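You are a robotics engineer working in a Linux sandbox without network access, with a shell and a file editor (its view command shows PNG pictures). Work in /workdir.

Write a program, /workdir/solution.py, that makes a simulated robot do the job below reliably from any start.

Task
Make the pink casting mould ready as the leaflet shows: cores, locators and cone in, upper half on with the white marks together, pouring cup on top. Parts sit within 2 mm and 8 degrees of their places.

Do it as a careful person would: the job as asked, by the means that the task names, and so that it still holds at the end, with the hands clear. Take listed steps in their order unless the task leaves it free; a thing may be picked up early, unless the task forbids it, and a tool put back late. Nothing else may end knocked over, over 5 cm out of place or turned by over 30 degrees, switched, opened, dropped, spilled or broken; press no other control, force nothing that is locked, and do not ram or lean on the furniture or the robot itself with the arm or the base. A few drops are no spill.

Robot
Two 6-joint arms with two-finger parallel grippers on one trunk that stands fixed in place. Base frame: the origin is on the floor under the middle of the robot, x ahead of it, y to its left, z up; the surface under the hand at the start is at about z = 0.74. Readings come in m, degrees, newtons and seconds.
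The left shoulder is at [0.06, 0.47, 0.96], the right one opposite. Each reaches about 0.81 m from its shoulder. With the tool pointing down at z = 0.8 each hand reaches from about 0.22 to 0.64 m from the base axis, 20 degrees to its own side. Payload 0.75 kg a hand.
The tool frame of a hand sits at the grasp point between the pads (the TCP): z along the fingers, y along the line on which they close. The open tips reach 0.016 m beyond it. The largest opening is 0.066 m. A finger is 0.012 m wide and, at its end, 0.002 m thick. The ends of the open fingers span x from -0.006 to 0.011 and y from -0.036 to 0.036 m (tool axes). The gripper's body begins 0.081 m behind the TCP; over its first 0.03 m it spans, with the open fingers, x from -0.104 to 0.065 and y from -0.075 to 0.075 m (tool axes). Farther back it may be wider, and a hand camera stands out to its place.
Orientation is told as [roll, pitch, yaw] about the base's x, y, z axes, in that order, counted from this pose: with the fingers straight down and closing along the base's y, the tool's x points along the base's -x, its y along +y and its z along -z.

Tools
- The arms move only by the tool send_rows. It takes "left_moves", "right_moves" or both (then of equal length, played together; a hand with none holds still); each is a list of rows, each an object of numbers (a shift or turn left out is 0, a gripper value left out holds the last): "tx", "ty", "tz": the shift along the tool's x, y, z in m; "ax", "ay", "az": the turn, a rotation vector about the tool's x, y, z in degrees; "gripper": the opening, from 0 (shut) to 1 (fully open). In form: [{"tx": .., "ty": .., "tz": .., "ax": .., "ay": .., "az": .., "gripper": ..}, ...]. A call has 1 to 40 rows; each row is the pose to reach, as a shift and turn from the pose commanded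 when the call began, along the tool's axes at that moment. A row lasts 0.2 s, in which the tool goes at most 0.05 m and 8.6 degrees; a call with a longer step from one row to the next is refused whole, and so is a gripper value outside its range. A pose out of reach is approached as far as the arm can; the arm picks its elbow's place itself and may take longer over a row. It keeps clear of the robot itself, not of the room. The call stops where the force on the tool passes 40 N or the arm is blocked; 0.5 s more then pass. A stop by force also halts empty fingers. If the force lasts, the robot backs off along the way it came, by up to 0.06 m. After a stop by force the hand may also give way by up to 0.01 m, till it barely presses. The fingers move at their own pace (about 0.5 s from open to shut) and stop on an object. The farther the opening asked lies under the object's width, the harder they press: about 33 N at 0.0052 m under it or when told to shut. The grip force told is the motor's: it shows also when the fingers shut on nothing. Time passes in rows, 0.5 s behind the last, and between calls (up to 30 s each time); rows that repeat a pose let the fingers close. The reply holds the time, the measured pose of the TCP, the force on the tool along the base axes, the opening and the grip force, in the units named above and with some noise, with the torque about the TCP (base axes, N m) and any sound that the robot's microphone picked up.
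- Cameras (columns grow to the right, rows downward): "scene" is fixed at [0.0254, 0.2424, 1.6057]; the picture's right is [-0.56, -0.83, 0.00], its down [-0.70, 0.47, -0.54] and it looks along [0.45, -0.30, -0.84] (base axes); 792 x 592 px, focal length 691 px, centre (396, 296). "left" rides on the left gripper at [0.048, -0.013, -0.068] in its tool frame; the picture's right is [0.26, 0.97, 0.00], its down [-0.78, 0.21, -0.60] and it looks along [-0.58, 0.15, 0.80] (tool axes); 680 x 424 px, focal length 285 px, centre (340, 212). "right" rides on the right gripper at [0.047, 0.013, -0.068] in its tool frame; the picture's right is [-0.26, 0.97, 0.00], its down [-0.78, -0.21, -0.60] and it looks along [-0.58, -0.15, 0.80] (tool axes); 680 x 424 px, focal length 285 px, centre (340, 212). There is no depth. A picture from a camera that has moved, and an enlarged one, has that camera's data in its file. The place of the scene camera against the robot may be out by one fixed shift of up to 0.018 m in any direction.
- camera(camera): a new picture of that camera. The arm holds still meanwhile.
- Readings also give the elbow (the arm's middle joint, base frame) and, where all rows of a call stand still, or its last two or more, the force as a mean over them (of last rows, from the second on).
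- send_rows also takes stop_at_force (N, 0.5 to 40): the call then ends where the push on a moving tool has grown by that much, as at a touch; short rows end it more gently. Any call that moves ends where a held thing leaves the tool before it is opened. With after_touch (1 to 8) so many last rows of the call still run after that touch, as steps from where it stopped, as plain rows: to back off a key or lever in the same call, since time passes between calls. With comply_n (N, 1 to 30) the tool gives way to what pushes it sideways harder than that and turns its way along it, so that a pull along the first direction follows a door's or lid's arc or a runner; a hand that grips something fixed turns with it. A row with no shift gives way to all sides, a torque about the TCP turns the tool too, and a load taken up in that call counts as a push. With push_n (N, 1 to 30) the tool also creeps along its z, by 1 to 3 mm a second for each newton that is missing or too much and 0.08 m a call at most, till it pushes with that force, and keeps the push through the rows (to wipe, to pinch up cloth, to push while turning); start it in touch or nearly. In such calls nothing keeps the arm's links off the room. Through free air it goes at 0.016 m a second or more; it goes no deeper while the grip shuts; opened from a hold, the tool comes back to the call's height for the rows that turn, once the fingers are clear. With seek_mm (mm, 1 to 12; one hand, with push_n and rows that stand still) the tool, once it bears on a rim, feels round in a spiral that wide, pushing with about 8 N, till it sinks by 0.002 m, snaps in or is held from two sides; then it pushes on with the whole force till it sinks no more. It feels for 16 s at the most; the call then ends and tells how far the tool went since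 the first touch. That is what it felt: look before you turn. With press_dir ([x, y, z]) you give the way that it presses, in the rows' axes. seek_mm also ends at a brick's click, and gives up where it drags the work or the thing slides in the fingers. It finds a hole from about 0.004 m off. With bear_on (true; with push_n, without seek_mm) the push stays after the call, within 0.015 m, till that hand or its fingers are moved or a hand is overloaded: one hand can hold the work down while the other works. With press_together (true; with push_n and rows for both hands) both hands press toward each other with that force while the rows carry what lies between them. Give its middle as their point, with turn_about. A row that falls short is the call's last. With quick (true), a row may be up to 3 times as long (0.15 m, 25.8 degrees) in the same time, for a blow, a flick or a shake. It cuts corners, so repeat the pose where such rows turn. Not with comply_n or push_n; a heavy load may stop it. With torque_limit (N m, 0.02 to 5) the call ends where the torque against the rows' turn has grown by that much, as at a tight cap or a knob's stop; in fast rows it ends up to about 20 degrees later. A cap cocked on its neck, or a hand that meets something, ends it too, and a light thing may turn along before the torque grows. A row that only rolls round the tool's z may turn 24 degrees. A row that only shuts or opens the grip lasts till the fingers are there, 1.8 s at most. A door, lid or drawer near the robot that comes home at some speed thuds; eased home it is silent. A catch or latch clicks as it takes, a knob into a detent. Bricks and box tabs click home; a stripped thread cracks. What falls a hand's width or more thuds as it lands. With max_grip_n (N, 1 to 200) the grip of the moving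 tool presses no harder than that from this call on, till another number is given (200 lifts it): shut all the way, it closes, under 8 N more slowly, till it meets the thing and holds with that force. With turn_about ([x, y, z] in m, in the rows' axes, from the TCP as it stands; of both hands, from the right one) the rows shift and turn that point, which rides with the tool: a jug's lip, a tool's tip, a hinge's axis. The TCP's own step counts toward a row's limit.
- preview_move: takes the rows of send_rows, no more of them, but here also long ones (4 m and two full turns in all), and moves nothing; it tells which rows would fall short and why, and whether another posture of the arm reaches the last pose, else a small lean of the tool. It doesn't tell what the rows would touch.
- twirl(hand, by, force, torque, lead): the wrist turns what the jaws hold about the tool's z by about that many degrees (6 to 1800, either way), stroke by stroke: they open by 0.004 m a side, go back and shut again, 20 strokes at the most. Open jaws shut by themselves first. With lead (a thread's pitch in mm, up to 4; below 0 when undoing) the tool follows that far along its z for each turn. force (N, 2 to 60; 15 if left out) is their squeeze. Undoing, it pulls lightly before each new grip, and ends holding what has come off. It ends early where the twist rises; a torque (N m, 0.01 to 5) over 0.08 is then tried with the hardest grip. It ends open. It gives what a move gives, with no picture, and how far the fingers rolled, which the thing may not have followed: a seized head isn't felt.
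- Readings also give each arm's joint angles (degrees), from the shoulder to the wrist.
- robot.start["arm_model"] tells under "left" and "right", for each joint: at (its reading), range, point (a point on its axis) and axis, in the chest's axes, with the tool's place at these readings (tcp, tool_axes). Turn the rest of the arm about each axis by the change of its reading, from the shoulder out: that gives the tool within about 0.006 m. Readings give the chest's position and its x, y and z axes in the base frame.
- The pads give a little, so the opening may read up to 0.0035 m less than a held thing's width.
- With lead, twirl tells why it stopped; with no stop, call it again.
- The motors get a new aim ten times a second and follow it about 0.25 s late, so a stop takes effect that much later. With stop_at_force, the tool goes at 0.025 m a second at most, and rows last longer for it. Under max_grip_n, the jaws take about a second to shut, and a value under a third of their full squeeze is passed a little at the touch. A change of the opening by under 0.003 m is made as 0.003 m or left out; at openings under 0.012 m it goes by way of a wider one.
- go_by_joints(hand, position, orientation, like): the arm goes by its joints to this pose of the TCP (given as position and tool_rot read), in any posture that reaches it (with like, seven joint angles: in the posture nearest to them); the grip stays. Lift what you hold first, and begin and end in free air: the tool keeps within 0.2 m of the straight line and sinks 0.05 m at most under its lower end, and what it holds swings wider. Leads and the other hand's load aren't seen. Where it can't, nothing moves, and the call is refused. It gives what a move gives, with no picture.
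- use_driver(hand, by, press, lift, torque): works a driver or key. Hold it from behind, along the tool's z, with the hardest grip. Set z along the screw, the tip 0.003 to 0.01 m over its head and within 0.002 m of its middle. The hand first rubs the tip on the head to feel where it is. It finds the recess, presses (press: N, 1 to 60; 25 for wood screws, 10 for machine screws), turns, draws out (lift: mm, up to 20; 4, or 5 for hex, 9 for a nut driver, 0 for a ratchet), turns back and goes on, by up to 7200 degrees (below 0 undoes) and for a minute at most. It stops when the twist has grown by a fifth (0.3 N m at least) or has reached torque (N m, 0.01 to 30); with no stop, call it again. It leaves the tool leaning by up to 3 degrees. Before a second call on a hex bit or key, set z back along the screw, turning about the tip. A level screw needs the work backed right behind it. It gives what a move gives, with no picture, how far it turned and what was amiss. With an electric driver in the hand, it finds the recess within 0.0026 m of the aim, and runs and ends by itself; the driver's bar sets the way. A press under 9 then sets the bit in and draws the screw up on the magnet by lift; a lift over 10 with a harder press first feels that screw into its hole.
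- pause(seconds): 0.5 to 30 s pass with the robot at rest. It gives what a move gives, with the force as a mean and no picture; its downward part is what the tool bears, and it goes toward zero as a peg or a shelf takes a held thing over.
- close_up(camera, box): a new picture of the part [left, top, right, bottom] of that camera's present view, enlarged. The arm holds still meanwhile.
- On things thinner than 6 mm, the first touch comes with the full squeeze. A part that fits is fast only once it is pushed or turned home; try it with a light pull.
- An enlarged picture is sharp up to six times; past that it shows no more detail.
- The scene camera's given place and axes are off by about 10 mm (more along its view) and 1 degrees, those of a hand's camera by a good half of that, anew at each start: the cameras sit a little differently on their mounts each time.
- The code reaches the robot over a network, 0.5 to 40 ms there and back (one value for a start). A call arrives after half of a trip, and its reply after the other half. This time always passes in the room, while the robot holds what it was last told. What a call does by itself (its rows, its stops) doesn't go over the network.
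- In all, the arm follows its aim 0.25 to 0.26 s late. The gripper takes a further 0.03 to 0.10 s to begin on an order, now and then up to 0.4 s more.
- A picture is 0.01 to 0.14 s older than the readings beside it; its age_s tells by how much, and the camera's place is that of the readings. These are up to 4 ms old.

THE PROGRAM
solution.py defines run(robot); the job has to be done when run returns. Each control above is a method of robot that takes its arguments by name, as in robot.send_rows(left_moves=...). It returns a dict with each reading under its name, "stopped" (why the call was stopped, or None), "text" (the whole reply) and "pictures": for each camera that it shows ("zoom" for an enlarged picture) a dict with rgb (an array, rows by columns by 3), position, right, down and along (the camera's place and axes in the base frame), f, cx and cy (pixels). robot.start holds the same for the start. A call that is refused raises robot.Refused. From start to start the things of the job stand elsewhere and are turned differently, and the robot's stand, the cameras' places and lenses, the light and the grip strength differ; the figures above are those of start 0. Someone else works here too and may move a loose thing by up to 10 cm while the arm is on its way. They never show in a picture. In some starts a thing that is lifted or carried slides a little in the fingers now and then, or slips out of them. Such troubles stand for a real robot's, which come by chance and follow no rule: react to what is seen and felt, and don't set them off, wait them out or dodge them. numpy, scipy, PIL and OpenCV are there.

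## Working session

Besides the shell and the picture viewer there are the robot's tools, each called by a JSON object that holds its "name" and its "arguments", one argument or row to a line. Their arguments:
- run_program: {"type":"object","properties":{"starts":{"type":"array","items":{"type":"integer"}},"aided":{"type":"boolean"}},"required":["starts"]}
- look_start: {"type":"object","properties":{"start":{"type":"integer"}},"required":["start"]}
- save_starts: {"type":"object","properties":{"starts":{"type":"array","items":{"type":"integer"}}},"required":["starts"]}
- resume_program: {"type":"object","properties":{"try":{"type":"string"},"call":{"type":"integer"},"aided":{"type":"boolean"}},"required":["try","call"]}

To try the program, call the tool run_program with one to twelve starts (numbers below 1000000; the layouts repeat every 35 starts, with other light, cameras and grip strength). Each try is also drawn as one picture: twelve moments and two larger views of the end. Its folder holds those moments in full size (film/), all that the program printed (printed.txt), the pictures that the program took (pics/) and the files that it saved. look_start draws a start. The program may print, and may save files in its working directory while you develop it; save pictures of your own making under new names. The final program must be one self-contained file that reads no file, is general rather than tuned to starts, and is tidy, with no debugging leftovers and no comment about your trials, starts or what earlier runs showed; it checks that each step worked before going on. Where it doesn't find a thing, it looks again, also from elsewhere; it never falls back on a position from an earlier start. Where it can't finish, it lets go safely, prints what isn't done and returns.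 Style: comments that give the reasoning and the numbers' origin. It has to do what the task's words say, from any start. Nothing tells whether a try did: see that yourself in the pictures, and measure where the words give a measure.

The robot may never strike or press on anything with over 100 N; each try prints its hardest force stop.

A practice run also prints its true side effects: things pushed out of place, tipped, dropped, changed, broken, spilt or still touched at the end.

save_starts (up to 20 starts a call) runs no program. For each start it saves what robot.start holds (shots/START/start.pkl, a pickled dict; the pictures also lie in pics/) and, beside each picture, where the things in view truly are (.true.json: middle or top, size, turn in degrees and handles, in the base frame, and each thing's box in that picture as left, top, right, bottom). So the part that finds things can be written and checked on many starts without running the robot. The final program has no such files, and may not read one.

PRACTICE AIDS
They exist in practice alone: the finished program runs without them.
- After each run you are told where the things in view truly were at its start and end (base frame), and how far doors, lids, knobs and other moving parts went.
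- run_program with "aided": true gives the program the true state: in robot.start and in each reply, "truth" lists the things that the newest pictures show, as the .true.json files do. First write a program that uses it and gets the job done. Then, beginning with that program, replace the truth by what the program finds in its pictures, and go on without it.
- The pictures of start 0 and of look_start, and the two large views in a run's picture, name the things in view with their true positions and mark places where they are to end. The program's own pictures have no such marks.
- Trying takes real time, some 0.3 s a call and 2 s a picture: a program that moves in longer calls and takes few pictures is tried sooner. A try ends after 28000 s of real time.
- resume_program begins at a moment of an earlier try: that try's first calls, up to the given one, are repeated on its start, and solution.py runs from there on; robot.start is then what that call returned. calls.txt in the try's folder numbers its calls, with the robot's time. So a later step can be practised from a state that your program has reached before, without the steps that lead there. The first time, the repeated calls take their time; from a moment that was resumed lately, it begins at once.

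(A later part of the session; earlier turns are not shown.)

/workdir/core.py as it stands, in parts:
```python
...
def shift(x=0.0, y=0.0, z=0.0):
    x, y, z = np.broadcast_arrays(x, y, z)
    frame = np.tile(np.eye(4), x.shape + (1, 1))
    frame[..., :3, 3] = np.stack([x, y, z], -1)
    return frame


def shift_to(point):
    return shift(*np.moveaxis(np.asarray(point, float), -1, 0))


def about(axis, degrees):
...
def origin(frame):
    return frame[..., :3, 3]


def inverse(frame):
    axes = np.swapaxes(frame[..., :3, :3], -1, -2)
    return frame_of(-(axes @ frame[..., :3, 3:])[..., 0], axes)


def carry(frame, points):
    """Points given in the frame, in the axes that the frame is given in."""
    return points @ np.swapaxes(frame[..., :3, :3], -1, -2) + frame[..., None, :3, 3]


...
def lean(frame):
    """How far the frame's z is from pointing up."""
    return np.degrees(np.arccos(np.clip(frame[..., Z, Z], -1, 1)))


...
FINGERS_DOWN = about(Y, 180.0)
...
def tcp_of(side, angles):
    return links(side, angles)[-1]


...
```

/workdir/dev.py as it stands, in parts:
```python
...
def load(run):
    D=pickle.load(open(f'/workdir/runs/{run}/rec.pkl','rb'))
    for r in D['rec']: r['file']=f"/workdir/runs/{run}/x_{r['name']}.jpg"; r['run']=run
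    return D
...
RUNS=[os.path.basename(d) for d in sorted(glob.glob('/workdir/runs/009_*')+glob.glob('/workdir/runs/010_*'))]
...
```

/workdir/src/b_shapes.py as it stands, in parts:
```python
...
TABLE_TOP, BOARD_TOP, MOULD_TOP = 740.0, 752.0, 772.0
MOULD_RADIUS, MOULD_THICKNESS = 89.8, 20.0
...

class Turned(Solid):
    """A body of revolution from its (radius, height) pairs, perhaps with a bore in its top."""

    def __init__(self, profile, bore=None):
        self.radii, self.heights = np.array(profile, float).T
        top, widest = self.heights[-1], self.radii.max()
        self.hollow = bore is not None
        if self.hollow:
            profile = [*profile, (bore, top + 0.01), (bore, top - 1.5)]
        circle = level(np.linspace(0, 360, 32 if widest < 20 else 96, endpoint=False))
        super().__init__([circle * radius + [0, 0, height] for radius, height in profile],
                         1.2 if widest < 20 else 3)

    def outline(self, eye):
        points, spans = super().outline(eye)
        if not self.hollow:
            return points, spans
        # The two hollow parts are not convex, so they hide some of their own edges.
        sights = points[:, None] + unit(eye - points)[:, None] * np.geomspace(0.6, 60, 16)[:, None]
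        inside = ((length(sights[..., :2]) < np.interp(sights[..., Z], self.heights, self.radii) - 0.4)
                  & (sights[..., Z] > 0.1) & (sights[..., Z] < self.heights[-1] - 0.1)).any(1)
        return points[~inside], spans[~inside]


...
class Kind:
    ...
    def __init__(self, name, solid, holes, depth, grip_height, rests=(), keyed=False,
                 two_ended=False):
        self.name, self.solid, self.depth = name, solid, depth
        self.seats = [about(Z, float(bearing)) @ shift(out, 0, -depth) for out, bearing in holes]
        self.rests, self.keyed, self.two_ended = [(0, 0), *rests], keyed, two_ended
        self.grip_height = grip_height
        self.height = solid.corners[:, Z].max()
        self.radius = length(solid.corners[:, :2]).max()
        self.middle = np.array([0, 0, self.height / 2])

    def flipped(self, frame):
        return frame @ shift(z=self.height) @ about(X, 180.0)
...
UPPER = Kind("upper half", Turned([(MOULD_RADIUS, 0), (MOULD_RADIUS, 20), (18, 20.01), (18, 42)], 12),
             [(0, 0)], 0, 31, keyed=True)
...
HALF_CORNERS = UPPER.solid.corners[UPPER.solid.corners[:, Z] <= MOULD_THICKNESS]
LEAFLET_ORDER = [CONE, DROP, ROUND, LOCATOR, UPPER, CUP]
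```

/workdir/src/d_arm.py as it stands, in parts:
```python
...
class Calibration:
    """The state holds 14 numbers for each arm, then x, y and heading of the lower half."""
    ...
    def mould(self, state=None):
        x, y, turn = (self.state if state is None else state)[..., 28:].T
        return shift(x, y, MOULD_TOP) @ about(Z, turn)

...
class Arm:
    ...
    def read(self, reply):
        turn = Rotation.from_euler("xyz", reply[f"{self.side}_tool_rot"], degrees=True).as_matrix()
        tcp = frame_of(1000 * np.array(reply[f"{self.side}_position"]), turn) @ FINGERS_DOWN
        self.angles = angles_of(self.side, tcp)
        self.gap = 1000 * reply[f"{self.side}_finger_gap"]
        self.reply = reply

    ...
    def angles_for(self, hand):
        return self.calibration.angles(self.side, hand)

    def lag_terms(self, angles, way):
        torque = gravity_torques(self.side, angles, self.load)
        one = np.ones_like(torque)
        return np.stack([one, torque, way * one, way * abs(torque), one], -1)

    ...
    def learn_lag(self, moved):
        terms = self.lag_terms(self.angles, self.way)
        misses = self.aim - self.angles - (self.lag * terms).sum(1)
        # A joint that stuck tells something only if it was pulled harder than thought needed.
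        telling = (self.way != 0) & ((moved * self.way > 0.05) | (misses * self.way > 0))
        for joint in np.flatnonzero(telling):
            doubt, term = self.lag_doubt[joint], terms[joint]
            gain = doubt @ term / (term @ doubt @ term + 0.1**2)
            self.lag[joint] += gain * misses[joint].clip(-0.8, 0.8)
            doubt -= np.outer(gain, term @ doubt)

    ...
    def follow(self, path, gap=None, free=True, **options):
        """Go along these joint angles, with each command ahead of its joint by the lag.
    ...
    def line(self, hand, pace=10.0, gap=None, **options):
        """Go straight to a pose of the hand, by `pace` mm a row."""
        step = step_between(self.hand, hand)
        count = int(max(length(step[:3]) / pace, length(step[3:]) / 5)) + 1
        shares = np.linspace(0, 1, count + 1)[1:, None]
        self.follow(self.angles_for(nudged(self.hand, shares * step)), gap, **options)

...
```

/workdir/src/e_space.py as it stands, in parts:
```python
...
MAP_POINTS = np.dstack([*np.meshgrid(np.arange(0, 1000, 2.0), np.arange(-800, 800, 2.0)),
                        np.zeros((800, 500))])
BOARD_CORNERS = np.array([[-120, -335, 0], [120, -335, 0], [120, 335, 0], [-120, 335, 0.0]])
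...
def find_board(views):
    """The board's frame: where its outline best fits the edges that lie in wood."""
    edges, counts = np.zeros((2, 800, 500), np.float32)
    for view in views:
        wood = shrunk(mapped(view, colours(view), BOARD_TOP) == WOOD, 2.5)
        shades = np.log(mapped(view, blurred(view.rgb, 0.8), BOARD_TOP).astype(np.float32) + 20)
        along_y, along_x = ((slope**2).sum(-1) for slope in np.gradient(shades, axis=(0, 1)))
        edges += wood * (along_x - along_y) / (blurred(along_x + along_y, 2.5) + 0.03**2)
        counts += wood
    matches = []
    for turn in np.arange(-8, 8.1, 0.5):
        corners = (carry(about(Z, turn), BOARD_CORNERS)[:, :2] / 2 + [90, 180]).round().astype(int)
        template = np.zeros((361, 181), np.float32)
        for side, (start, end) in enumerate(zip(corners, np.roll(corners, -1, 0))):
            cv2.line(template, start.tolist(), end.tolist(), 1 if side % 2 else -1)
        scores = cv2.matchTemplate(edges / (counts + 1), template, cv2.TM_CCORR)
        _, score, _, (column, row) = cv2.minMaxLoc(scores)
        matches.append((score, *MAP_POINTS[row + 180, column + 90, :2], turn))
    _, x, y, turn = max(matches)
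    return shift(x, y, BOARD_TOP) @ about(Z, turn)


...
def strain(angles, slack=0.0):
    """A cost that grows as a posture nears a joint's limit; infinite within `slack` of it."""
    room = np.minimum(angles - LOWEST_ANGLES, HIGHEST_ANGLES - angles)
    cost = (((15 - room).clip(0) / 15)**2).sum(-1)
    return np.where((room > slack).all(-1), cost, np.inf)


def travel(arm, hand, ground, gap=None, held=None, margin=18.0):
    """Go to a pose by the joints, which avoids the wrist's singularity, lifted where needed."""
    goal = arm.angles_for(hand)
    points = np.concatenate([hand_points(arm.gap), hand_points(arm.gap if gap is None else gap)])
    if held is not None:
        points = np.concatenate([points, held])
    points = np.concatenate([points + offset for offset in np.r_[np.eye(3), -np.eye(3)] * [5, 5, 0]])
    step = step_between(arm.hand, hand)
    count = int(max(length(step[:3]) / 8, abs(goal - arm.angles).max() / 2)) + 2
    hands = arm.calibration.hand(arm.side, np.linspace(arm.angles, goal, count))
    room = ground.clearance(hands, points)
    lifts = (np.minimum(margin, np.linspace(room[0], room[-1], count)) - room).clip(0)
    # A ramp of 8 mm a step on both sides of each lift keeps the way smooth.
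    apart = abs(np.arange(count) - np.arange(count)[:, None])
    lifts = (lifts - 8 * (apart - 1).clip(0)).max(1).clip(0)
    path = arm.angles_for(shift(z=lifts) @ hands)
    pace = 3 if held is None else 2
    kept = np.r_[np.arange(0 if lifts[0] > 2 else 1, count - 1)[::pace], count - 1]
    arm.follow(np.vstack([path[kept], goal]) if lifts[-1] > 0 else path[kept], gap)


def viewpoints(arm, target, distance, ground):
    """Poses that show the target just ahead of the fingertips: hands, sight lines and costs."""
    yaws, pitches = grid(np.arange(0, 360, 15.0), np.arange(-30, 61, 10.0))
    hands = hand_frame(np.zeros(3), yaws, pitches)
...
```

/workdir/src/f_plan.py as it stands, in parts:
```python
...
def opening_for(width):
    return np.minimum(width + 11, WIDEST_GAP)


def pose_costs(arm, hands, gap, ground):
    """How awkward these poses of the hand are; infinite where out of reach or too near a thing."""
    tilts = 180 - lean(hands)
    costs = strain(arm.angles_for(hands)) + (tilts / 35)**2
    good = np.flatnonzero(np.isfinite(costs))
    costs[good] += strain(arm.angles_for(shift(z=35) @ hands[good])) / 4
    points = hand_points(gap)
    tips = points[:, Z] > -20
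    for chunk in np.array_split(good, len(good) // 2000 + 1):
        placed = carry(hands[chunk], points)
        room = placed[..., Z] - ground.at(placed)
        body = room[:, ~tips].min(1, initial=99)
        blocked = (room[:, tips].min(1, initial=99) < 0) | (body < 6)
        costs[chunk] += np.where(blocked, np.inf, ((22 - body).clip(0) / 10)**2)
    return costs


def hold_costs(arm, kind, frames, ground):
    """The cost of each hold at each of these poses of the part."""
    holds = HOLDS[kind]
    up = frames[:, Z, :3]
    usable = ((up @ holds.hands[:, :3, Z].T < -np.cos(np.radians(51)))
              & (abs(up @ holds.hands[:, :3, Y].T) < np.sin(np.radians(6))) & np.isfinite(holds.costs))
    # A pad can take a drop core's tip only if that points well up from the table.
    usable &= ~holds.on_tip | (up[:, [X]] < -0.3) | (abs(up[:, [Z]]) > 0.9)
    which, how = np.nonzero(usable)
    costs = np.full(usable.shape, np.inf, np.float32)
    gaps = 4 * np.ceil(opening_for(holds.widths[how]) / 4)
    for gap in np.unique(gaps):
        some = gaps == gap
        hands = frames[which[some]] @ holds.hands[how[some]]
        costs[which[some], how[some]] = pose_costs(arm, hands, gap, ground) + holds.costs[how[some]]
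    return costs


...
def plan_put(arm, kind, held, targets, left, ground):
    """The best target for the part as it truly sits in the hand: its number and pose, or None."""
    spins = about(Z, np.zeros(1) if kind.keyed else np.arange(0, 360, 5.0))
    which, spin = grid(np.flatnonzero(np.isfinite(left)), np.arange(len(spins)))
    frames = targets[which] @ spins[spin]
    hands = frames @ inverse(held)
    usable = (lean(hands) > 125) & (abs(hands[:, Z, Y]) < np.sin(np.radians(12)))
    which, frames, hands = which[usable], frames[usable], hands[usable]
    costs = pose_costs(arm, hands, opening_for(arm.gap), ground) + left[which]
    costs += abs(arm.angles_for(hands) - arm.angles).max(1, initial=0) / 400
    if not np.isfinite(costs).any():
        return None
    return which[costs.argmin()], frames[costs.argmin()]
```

View /workdir/start0/pics/000_scene.png

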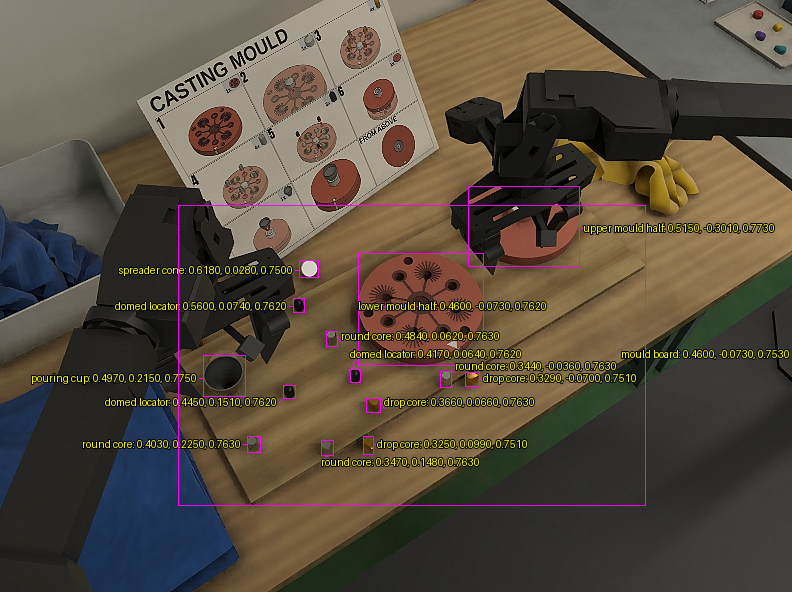

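View /workdir/v/m.png

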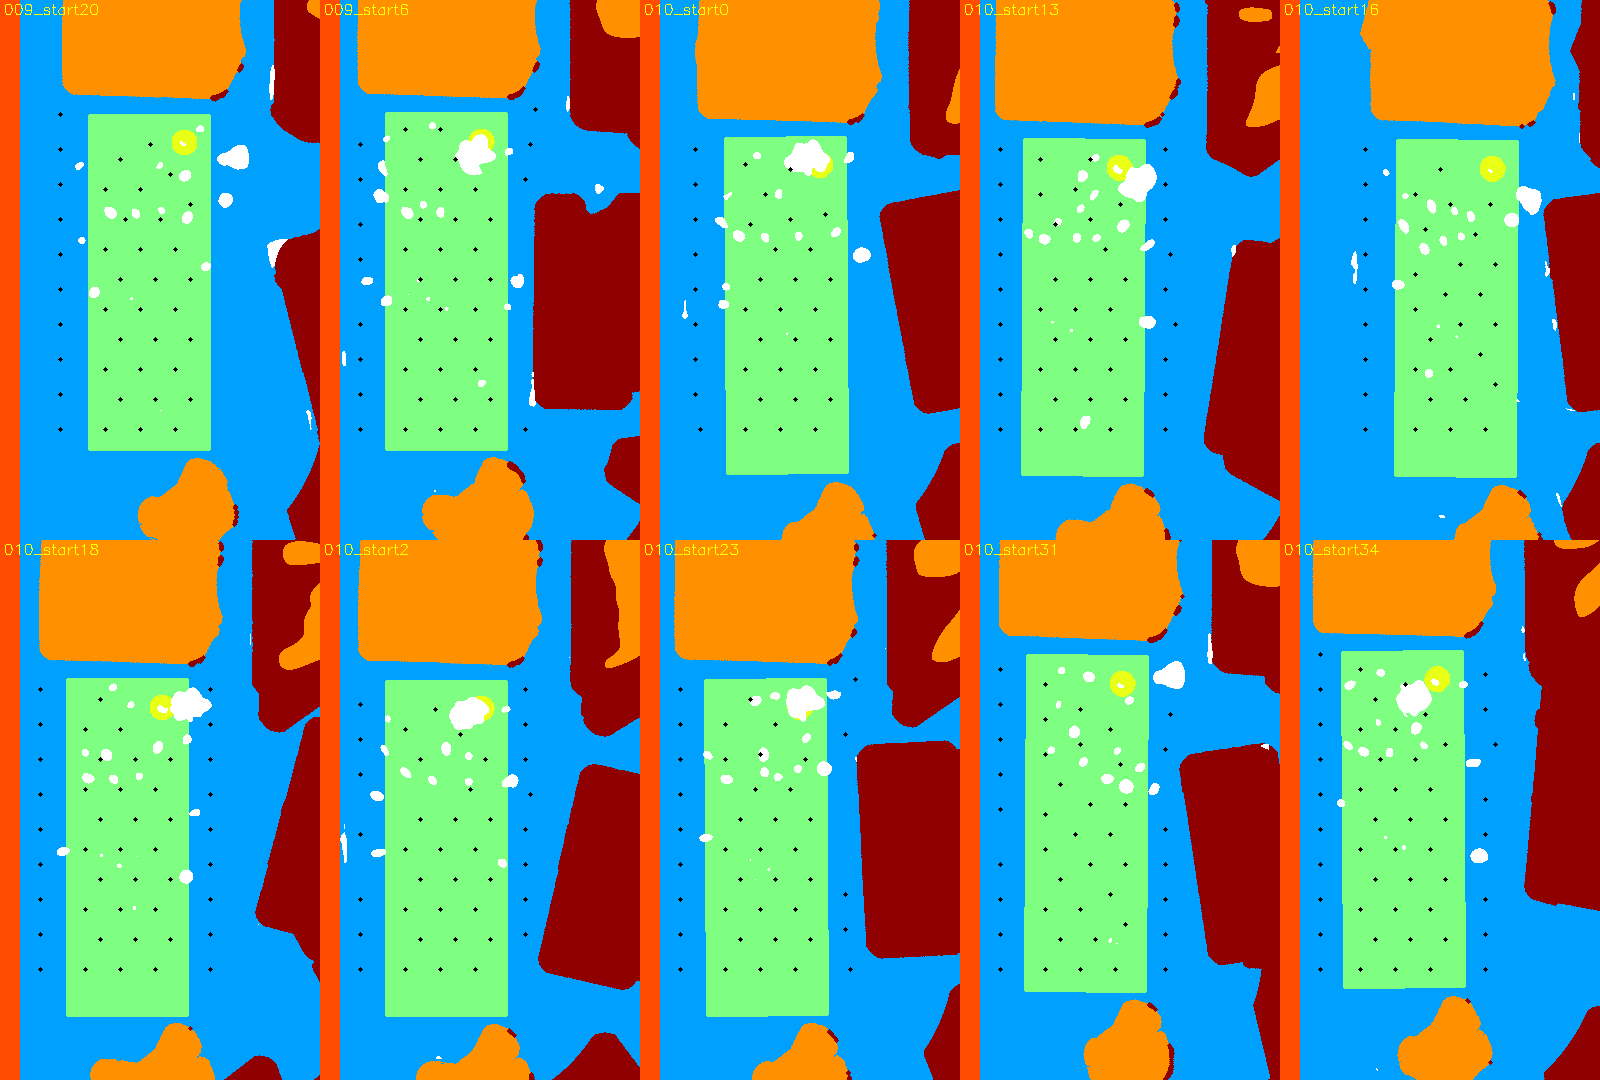

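```bash
cd /workdir; cat exp/e6.py; ls runs; cat t1.py; cat truth.py | head -40; du -sh runs; df -h /workdir | tail -1
```

```text
def sync(arm):
    r=arm.reply; arm.read(arm.robot.go_by_joints(hand=arm.side,position=r[arm.side+'_position'],orientation=r[arm.side+'_tool_rot'],like=r[arm.side+'_joint angles']))
def park(arm,ground): travel(arm,hand_frame([380,SHOULDERS[arm.side][Y]*.95,1000],0.,0.),ground,66)
def run(robot):
    robot=Spy(robot); cal=Calibration(); arms={s:Arm(robot,s,cal) for s in('left','right')}
    ground=HeightMap(); ground.heights[:]=800
    T0=robot.start['truth']; bx=[t for t in T0 if t['name'] in('mould board','lower mould half')][0]['centre'][0]*1000
    ground.add(np.array([[bx+230,-350,1000],[bx+230,50,1000],[999,50,1000],[999,-350,1000.]]))
    for a in arms.values():
        sync(a); print(a.side,'mount %.2f'%a.find_mount(),step_between(usual_mount(a.side),a.mount))
    park(arms['left'],ground)
    known=False; k=0
    def sight(a,v):
        nonlocal known
        f=None
        if known: f=track_engraving(v,match_engraving(v,cal.mould(),35,(-8,-4,0,4,8)))
        if f is None: f=find_lower_half(v)
        if f is None: return None
        if not known: cal.release_mould(f[0]); known=True
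        e=step_between(cal.mould(),f[0])
        ok=cal.learn(a.side,a.angles,*f)
        if not ok: cal.release_mould(f[0]); cal.learn(a.side,a.angles,*f)
        ok or print(a.side,ok,e); return f[0]
    things={}
    for side,ys in(('right',(-300,-80)),('left',(300,110))):
        a=arms[side]
        for i,y in enumerate(ys):
            for x in (280,430,580)[::1-2*i]:
                h,s,c=viewpoints(a,np.array([x,y,750.]),300,ground); j=np.argmin(c+(angle_between(s,[0,0,-1])/30)**2)
                travel(a,h[j],ground,66); v=a.picture(); f=sight(a,v); keep(v,f's{k}',a,mould=f); k+=1
                for t in LAST['truth']: things[(t['name'],tuple(t['centre']))]=t
        seen=[]
        for d in (200,200,260,200):
            h,s,c=viewpoints(a,origin(cal.mould()),d,ground); q=a.angles_for(h)
            c=c+(angle_between(s,[0,0,-1])/45)**4
            for q0 in seen: c=c+3*np.exp(-(length(q-q0)/70)**2)
            j=np.argmin(c); seen.append(q[j]); travel(a,h[j],ground,66); v=a.picture(); f=sight(a,v); keep(v,f'm{k}',a,mould=f); k+=1
        park(a,ground)

    cur='left'
    L=[t for t in things.values() if t['name'] in('drop core','round core','domed locator','spreader cone','upper mould half','pouring cup')]
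    L.sort(key=lambda t:-t['centre'][1])
    for n,t in enumerate(L):
        p=np.array(t['centre'])*1000; side='left' if p[1]>0 else 'right'
        if side!=cur: park(arms[cur],ground); cur=side
        a=arms[side]; big={'upper mould half':(260,240),'pouring cup':(190,100)}.get(t['name'],(155,60))
        ground.heights[ground.heights<900]=778
        for u in L:
            if u['name'] in('upper mould half','pouring cup'): ground.add(np.array(u['centre'])*1000+level(np.arange(0,360,30.))*30+[0,0,25],4)
        first=None
        for i in range(2):
            h,s,c=viewpoints(a,p,big[0],ground); sl=angle_between(s,[0,0,-1])
            c=c+((sl-30)/25)**2 if first is None else c+((sl-35)/25)**2+((60-angle_between(s,first)).clip(0)/20)**2
            j=np.argmin(c)
            if not np.isfinite(c[j]): print('no view',t); break
            first=s[j]; travel(a,h[j],ground,66); keep(a.picture(p,big[1]),f'p{n}_{i}',a,thing=t)
    dump(cal=cal.state,mounts={s:a.mount for s,a in arms.items()},things=list(things.values()))
    print(robot.n,'calls')
003_start8
004_start8
005_start8
006_start6
006_start7
006_start9
007_start15
007_start29
007_start4
008_start15
008_start29
009_start20
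009_start6
010_start0
010_start13
010_start16
010_start18
010_start2
010_start23
010_start31
010_start34
011_start18
011_start31
from dev import *
import sys
KN={'drop core':DROP,'round core':ROUND,'domed locator':LOCATOR,'spreader cone':CONE,'pouring cup':CUP}
rng=np.random.default_rng(int(sys.argv[1])); S={}; ims=[]; L=[]; t0=time.time()
for a,b in pairs():
    t=a['thing']
    if t['name'] not in KN: continue
    c=np.array(t['centre'])*1000; p=np.r_[c[:2]+rng.normal(size=2)*4,762]
    V=[view_of(a),view_of(b)]; P=[Patch(V[0],p)]
    if P[0].area: p=meeting_point(P,p)
    P.append(Patch(V[1],p)); P=[q for q in P if q.area]
    k,f,sc=recognise(P,p) if P else (None,None,0)
    l=f is not None and lean(f); l=min(l,180-l) if k and k.two_ended else l; tt=min(t['tilt'],180-t['tilt']) if k and k.two_ended else t['tilt']
    ok=k is KN[t['name']] and abs(l-tt)<4
    S.setdefault(t['name'],[]).append((sc,l-tt))
    if not ok or sc<.5:
        print(a['run'],a['name'],t['name'],t['tilt'],'->',k and k.name,'%.0f %.2f'%(l,sc),[round(q.area) for q in P],'angle %.0f'%angle_between(V[0].eye-c,V[1].eye-c))
        for v in V: ims.append(crop(draw(bgr(v,.8),v,k.solid,f) if k else bgr(v),400,380)); L.append(a['run'][4:]+a['name'])
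    elif tt>5: print('   ok',a['run'],t['name'],tt,'%.0f %.2f'%(l,sc))
for n,s in S.items(): s=np.array(s); print(n,len(s),np.percentile(s[:,0],[5,50,95]),np.percentile(abs(s[:,1]),[50,90]))
print(time.time()-t0)
montage(ims[:48],'v/m.png',8,.5,L)
import json
def start_truth(s):
    T={}
    for c in ['scene','left','right']:
        for t in json.load(open(f'/workdir/shots/{s}/pics/000_{c}.true.json'))['things']:
            T[(t['name'],tuple(t['centre']))]=t
    return list(T.values())
692M	runs
/dev/vda        252G  2.3G   79G   3% /
```

```bash
cd /workdir; cat shots/0/pics/000_scene.true.json | head -60; ls shots/0 shots/0/pics; sed -n 1,40p runs/011_start18/printed.txt
```

```text
{"time_s": 0.0, "things": [{"name": "lower mould half", "centre": [0.46, -0.073, 0.762], "size": [0.179, 0.179, 0.02], "yaw": -90.0, "tilt": 0, "foot_top_z": [0.752, 0.772], "box": [358, 253, 483, 365]}, {"name": "drop core", "centre": [0.366, 0.066, 0.763], "size": [0.013, 0.018, 0.022], "yaw": -53.0, "tilt": 0, "foot_top_z": [0.752, 0.774], "box": [366, 398, 380, 412]}, {"name": "drop core", "centre": [0.329, -0.07, 0.751], "size": [0.013, 0.018, 0.022], "yaw": 151.0, "tilt": 0, "foot_top_z": [0.74, 0.762], "box": [465, 372, 479, 386]}, {"name": "drop core", "centre": [0.59, 0.225, 0.751], "size": [0.013, 0.018, 0.022], "yaw": -28.0, "tilt": 0, "foot_top_z": [0.74, 0.762]}, {"name": "drop core", "centre": [0.325, 0.099, 0.751], "size": [0.013, 0.018, 0.022], "yaw": 86.0, "tilt": 0, "foot_top_z": [0.74, 0.762], "box": [363, 436, 373, 454]}, {"name": "round core", "centre": [0.344, -0.036, 0.763], "size": [0.014, 0.014, 0.022], "yaw": -156.0, "tilt": 0, "foot_top_z": [0.752, 0.774], "box": [440, 371, 451, 387]}, {"name": "round core", "centre": [0.347, 0.148, 0.763], "size": [0.014, 0.014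, 0.022], "yaw": 153.0, "tilt": 0, "foot_top_z": [0.752, 0.774], "box": [321, 440, 333, 455]}, {"name": "round core", "centre": [0.403, 0.225, 0.763], "size": [0.014, 0.014, 0.022], "yaw": 16.0, "tilt": 0, "foot_top_z": [0.752, 0.774], "box": [247, 436, 260, 452]}, {"name": "round core", "centre": [0.484, 0.062, 0.763], "size": [0.014, 0.014, 0.022], "yaw": -90.0, "tilt": 0, "foot_top_z": [0.752, 0.774], "box": [326, 331, 337, 346]}, {"name": "domed locator", "centre": [0.445, 0.151, 0.762], "size": [0.014, 0.014, 0.02], "yaw": -55.0, "tilt": 0, "foot_top_z": [0.752, 0.772], "box": [283, 385, 295, 398]}, {"name": "domed locator", "centre": [0.417, 0.064, 0.762], "size": [0.014, 0.014, 0.02], "yaw": 44.0, "tilt": 0, "foot_top_z": [0.752, 0.772], "box": [350, 369, 360, 382]}, {"name": "domed locator", "centre": [0.56, 0.074, 0.762], "size": [0.014, 0.014, 0.02], "yaw": -57.0, "tilt": 0, "foot_top_z": [0.752, 0.772], "box": [293, 298, 304, 312]}, {"name": "spreader cone", "centre": [0.618, 0.028, 0.75], "size": [0.026, 0.026, 0.024], "yaw": 142.0, "tilt": 137, "foot_top_z": [0.729, 0.771], "box": [299, 260, 318, 277]}, {"name": "upper mould half", "centre": [0.515, -0.301, 0.773], "size": [0.179, 0.179, 0.042], "yaw": 16.0, "tilt": 0, "foot_top_z": [0.752, 0.794], "box": [468, 186, 579, 266]}, {"name": "pouring cup", "centre": [0.497, 0.215, 0.775], "size": [0.052, 0.052, 0.046], "yaw": -152.0, "tilt": 0, "foot_top_z": [0.752, 0.798], "box": [203, 355, 245, 396]}, {"name": "mould board", "centre": [0.46, -0.073, 0.753], "size": [0.67, 0.24, 0.026], "yaw": -90.0, "tilt": 0, "foot_top_z": [0.74, 0.766], "box": [178, 205, 645, 505]}]}shots/0:
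pics
start.pkl

shots/0/pics:
000_left.json
000_left.png
000_left.true.json
000_right.json
000_right.png
000_right.true.json
000_scene.json
000_scene.png
000_scene.true.json
TEXT 5 ["left joints allow a turn about the tool's z of: [180.0, -170.0]"]
TEXT 6 ["right joints allow a turn about the tool's z of: [140.0, -210.0]"]
1 cone seen 0.91 [ -0.92   1.   -10.6 ] yaw 
   grasp right tilt 5 camup [-0.89 -0.33 -0.26] [-0.89 -0.33 -0.26]
   in hand 1b 0.94 [ 0.98  0.05 -2.57  0.2  -0.99  0.02] gap 25.1
   in hand 1c 0.93 [ 0.02  0.03 -0.06  0.31  0.22  0.03] gap 25.1
   above [-0.24 -0.01  8.18  0.15 -0.05 -0.08] -> [-0.24 -0.01  8.18] 0 tries
   down [ 0.47  0.35  0.85 -0.06 -0.   -0.01] [-1.2, -0.7, 3.2]
   in hand 1d 0.77 [-0.15 -0.02  0.23 -0.78 -1.53 -0.08] gap 25.1
   RESULT cone [-0.12  0.16  0.68 -1.17  1.35  0.  ]
   TRUTH [-0.65  0.36  0.08] 0
2 drop core seen 0.68 [-1.72  0.95 -9.46] yaw -91
   grasp left tilt 5 camdown [0.6  0.07 0.77] [0.6  0.07 0.77]
   in hand 2b 0.73 [-0.09 -0.19  0.16  2.21  0.85 -0.11] gap 11.9
   in hand 2c 0.75 [ 0.21 -0.03 -0.31  0.02 -0.28 -0.05] gap 11.9
   above [ 0.3   1.07 11.39  0.29 -0.09 -0.07] -> [ 0.01  0.55 11.89] 4 tries
   down [-0.8   1.04  0.79  0.08  0.23  0.12] [-2.7, 4.8, 3.6]
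   in hand 2d 0.51 [-0.76  0.08  0.24 -0.3  -4.    0.3 ] gap 11.9
   RESULT drop core [-0.04 -0.09  0.78 -3.03 -2.25 -0.39]
   TRUTH [ 0.75 -1.53  0.01] 0
3 drop core seen 0.69 [ -1.88  -0.46 -10.36] yaw -91
   grasp left tilt 30 camdown [-0.97  0.27  0.37] [-0.97  0.27  0.37]
   in hand 3b 0.66 [-0.73 -0.39 -1.24 -1.45  1.04 -2.78] gap 11.9
   in hand 3c 0.62 [ 0.18 -0.03 -0.18  0.12  0.03 -0.16] gap 11.9
   above [-1.45  0.87 10.87  0.43  0.21 -0.08] -> [ 1.13 -0.67 14.12] 4 tries
   down [ 2.4  -2.69  9.63 -0.97 -0.56  0.16] [0.4, 0.1, 7.7]
   in hand 3d 0.57 [ 0.52 -0.03 -0.75  0.3   3.73  0.52] gap 11.9
   RESULT drop core [ 1.46 -1.75 10.41  2.25  1.22 -0.36]
   TRUTH [-4.94  4.41  5.06] 44
4 drop core seen 0.76 [  3.16  -0.32 -10.48] yaw -92
   grasp left tilt 20 camup [0.65 0.44 1.  ] [0.65 0.44 1.  ]
   in hand 4b 0.69 [-1.31 -0.01 -1.02  0.79 -2.7  -2.5 ] gap 12.200000000000001
   in hand 4c 0.65 [-0.83 -0.03  0.57  0.26 -2.06  0.74] gap 12.200000000000001
   above [-0.28 -0.11 12.09  0.17 -0.16 -0.15] -> [-0.28 -0.11 12.09] 0 tries
   down [-0.28 -0.14  6.73 -0.42  0.23 -0.31] [-2.0, 2.6, 5.3]
   in hand 4d 0.66 [-0.02 -0.13 -0.63  0.48 -2.15 -0.12] gap 12.200000000000001
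   RESULT drop core [-0.18  0.39  7.41  1.47 -0.88  0.02]
   TRUTH [-2.31  0.01  5.72] 22
5 drop core seen 0.68 [  0.92  -0.97 -10.07] yaw 272
   grasp right tilt 0 camdown [ 0.6  -0.21  0.31] [ 0.6  -0.21  0.31]
```

```bash
cd /workdir; python - <<'EOF'
import re
def sub(path, old, new):
    s=open(path).read(); assert s.count(old)==1,(path,old,s.count(old)); open(path,'w').write(s.replace(old,new))
sub('src/e_space.py','''    matches = []
    for turn in np.arange(-8, 8.1, 0.5):
        corners = (carry(about(Z, turn), BOARD_CORNERS)[:, :2] / 2 + [90, 180]).round().astype(int)
        template = np.zeros((361, 181), np.float32)
        for side, (start, end) in enumerate(zip(corners, np.roll(corners, -1, 0))):
            cv2.line(template, start.tolist(), end.tolist(), 1 if side % 2 else -1)
        scores = cv2.matchTemplate(edges / (counts + 1), template, cv2.TM_CCORR)
        _, score, _, (column, row) = cv2.minMaxLoc(scores)
        matches.append((score, *MAP_POINTS[row + 180, column + 90, :2], turn))
    _, x, y, turn = max(matches)
    return shift(x, y, BOARD_TOP) @ about(Z, turn)
''','''    template = np.zeros((336, 121), np.float32)
    template[:, [0, -1]], template[[0, -1]] = 1, -1
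    scores = cv2.matchTemplate(edges / (counts + 1), template, cv2.TM_CCORR)
    column, row = cv2.minMaxLoc(scores)[3]
    return shift_to(MAP_POINTS[row, column] - BOARD_CORNERS[0] + [0, 0, BOARD_TOP])
''')
sub('src/e_space.py','''"""The board's frame: where its outline best fits the edges that lie in wood."""''','''"""The frame of the board, which lies square on the bench, from the edges that lie in wood."""''')
sub('src/e_space.py','''    arm.follow(np.vstack([path[kept], goal]) if lifts[-1] > 0 else path[kept], gap)
''','''    arm.follow(np.vstack([path[kept], goal]) if lifts[-1] > 0 else path[kept], gap)
    # Friction explains a degree at most. More means that the robot has altered the command.
    if abs(arm.angles - goal).max() > 2.5:
        arm.restate_aim()
        arm.follow(goal[None])
''')
sub('src/d_arm.py','''    def lag_terms(self''','''    def restate_aim(self):
        """Command the aim absolutely, since rows only shift a command that can't be read."""
        tcp = tcp_of(self.side, self.aim) @ inverse(FINGERS_DOWN)
        try:
            self.read(self.robot.go_by_joints(
                hand=self.side, position=(origin(tcp) / 1000).tolist(),
                orientation=Rotation.from_matrix(tcp[:3, :3]).as_euler("xyz", degrees=True).tolist(),
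                like=self.reply[f"{self.side}_joint angles"]))
        except self.robot.Refused:
            self.aim = self.angles + (self.lag_terms(self.angles, self.way) * self.lag).sum(-1)

    def lag_terms(self''')
sub('src/d_arm.py','''        telling = (self.way != 0) & (''','''        telling = (self.way != 0) & (abs(misses).max() < 2.5) & (''')
sub('src/b_shapes.py','''class Turned(Solid):''','''class Above:
    """What shows of a solid that is sunk in a hole up to this height."""

    def __init__(self, solid, height):
        self.solid, self.height, self.corners = solid, height, solid.corners

    def outline(self, eye):
        points, spans = self.solid.outline(eye)
        return points[points[:, Z] > self.height], spans[points[:, Z] > self.height]


class Turned(Solid):''')
sub('src/b_shapes.py','''        self.middle = np.array([0, 0, self.height / 2])
''','''        self.middle = np.array([0, 0, self.height / 2])
        self.blocks = [solid.corners]
''')
sub('src/b_shapes.py','''LEAFLET_ORDER =''','''UPPER.blocks = [HALF_CORNERS, UPPER.solid.corners[UPPER.solid.corners[:, Z] > MOULD_THICKNESS]]
LEAFLET_ORDER =''')
sub('src/f_plan.py','''def pose_costs(arm, hands, gap, ground):
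    """How awkward these poses of the hand are; infinite where out of reach or too near a thing."""
    tilts = 180 - lean(hands)
    costs = strain(arm.angles_for(hands)) + (tilts / 35)**2
''','''def pose_costs(arm, hands, gap, ground, slack):
    """How awkward these poses of the hand are; infinite where out of reach or too near a thing."""
    tilts = 180 - lean(hands)
    costs = strain(arm.angles_for(hands), slack) + (tilts / 35)**2
''')
sub('src/f_plan.py','''        blocked = (room[:, tips].min(1, initial=99) < 0) | (body < 6)
''','''        blocked = (room[:, tips].min(1, initial=99) < slack / 2 - 1.5) | (body < 3 + slack)
''')
sub('src/f_plan.py','''        costs[which[some], how[some]] = pose_costs(arm, hands, gap, ground) + holds.costs[how[some]]
    return costs''','''        # 3 mm and degrees are kept in hand, as the part will not sit quite as planned.
        costs[which[some], how[some]] = pose_costs(arm, hands, gap, ground, 3)
    return costs + holds.costs''')
sub('src/f_plan.py','''opening_for(arm.gap), ground) + left[which]''','''opening_for(arm.gap), ground, 0) + left[which]''')
EOF
python build.py; timeout 500 python t2.py 2>&1 | cut -c1-90; python - <<'EOF'
import sys; sys.path.insert(0,'/workdir')
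from dev import *
for run in RUNS:
    D=load(run); cal=Calibration(); cal.state=D['cal']
    off=origin(cal.mould())-np.array([t for t in D['things'] if t['name']=='lower mould half'][0]['centre'])*1000
    print(run,np.array([t for t in D['things'] if t['name']=='mould board'][0]['centre'])*1000+off)
EOF
```

```text
009_start20 2.8s [458. -25. 752.] 0.0 upper [-0.06  0.75] [  2.2    0.5  -27.99] 0.59 lean
009_start6 2.8s [412. -23. 752.] 0.0 upper [-0.07 -0.29] [  0.35  -0.03 -31.76] 0.70 lean 
010_start0 2.4s [452. -73. 752.] 0.0 upper [0.47 0.26] [  1.25   0.3  -31.27] 0.71 lean 0.
010_start13 2.4s [406. -77. 752.] 0.0 upper [-0.11  1.13] [ -0.88   0.03 -30.97] 0.72 lean
010_start16 2.4s [512. -79. 752.] 0.0 upper [-3.37  0.48] [ -2.04  -0.52 -29.42] 0.53 lean
010_start18 2.5s [414. -75. 752.] 0.0 upper [0.83 0.83] [  0.36   0.2  -30.3 ] 0.66 lean 0
010_start2 2.5s [412. -77. 752.] 0.0 upper [0.97 1.03] [ -0.55   0.06 -30.83] 0.72 lean 0.
010_start23 2.4s [410. -77. 752.] 0.0 upper [-0.2   1.85] [ -0.54   0.41 -31.3 ] 0.67 lean
010_start31 2.4s [412. -27. 752.] 0.0 upper [0.35 1.16] [ -0.71   0.42 -30.06] 0.65 lean 0
010_start34 2.4s [404. -21. 752.] 0.0 upper [ 2.44 -0.82] [  1.69   0.43 -30.57] 0.68 lean
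009_start20 [458.06 -22.75 763.  ]
009_start6 [412.07 -22.71 763.  ]
010_start0 [452.53 -72.26 763.  ]
010_start13 [406.11 -76.13 763.  ]
010_start16 [512.37 -77.48 763.  ]
010_start18 [414.17 -73.83 763.  ]
010_start2 [411.03 -76.03 763.  ]
010_start23 [412.2  -74.85 763.  ]
010_start31 [412.65 -26.16 763.  ]
010_start34 [406.56 -20.18 763.  ]
```

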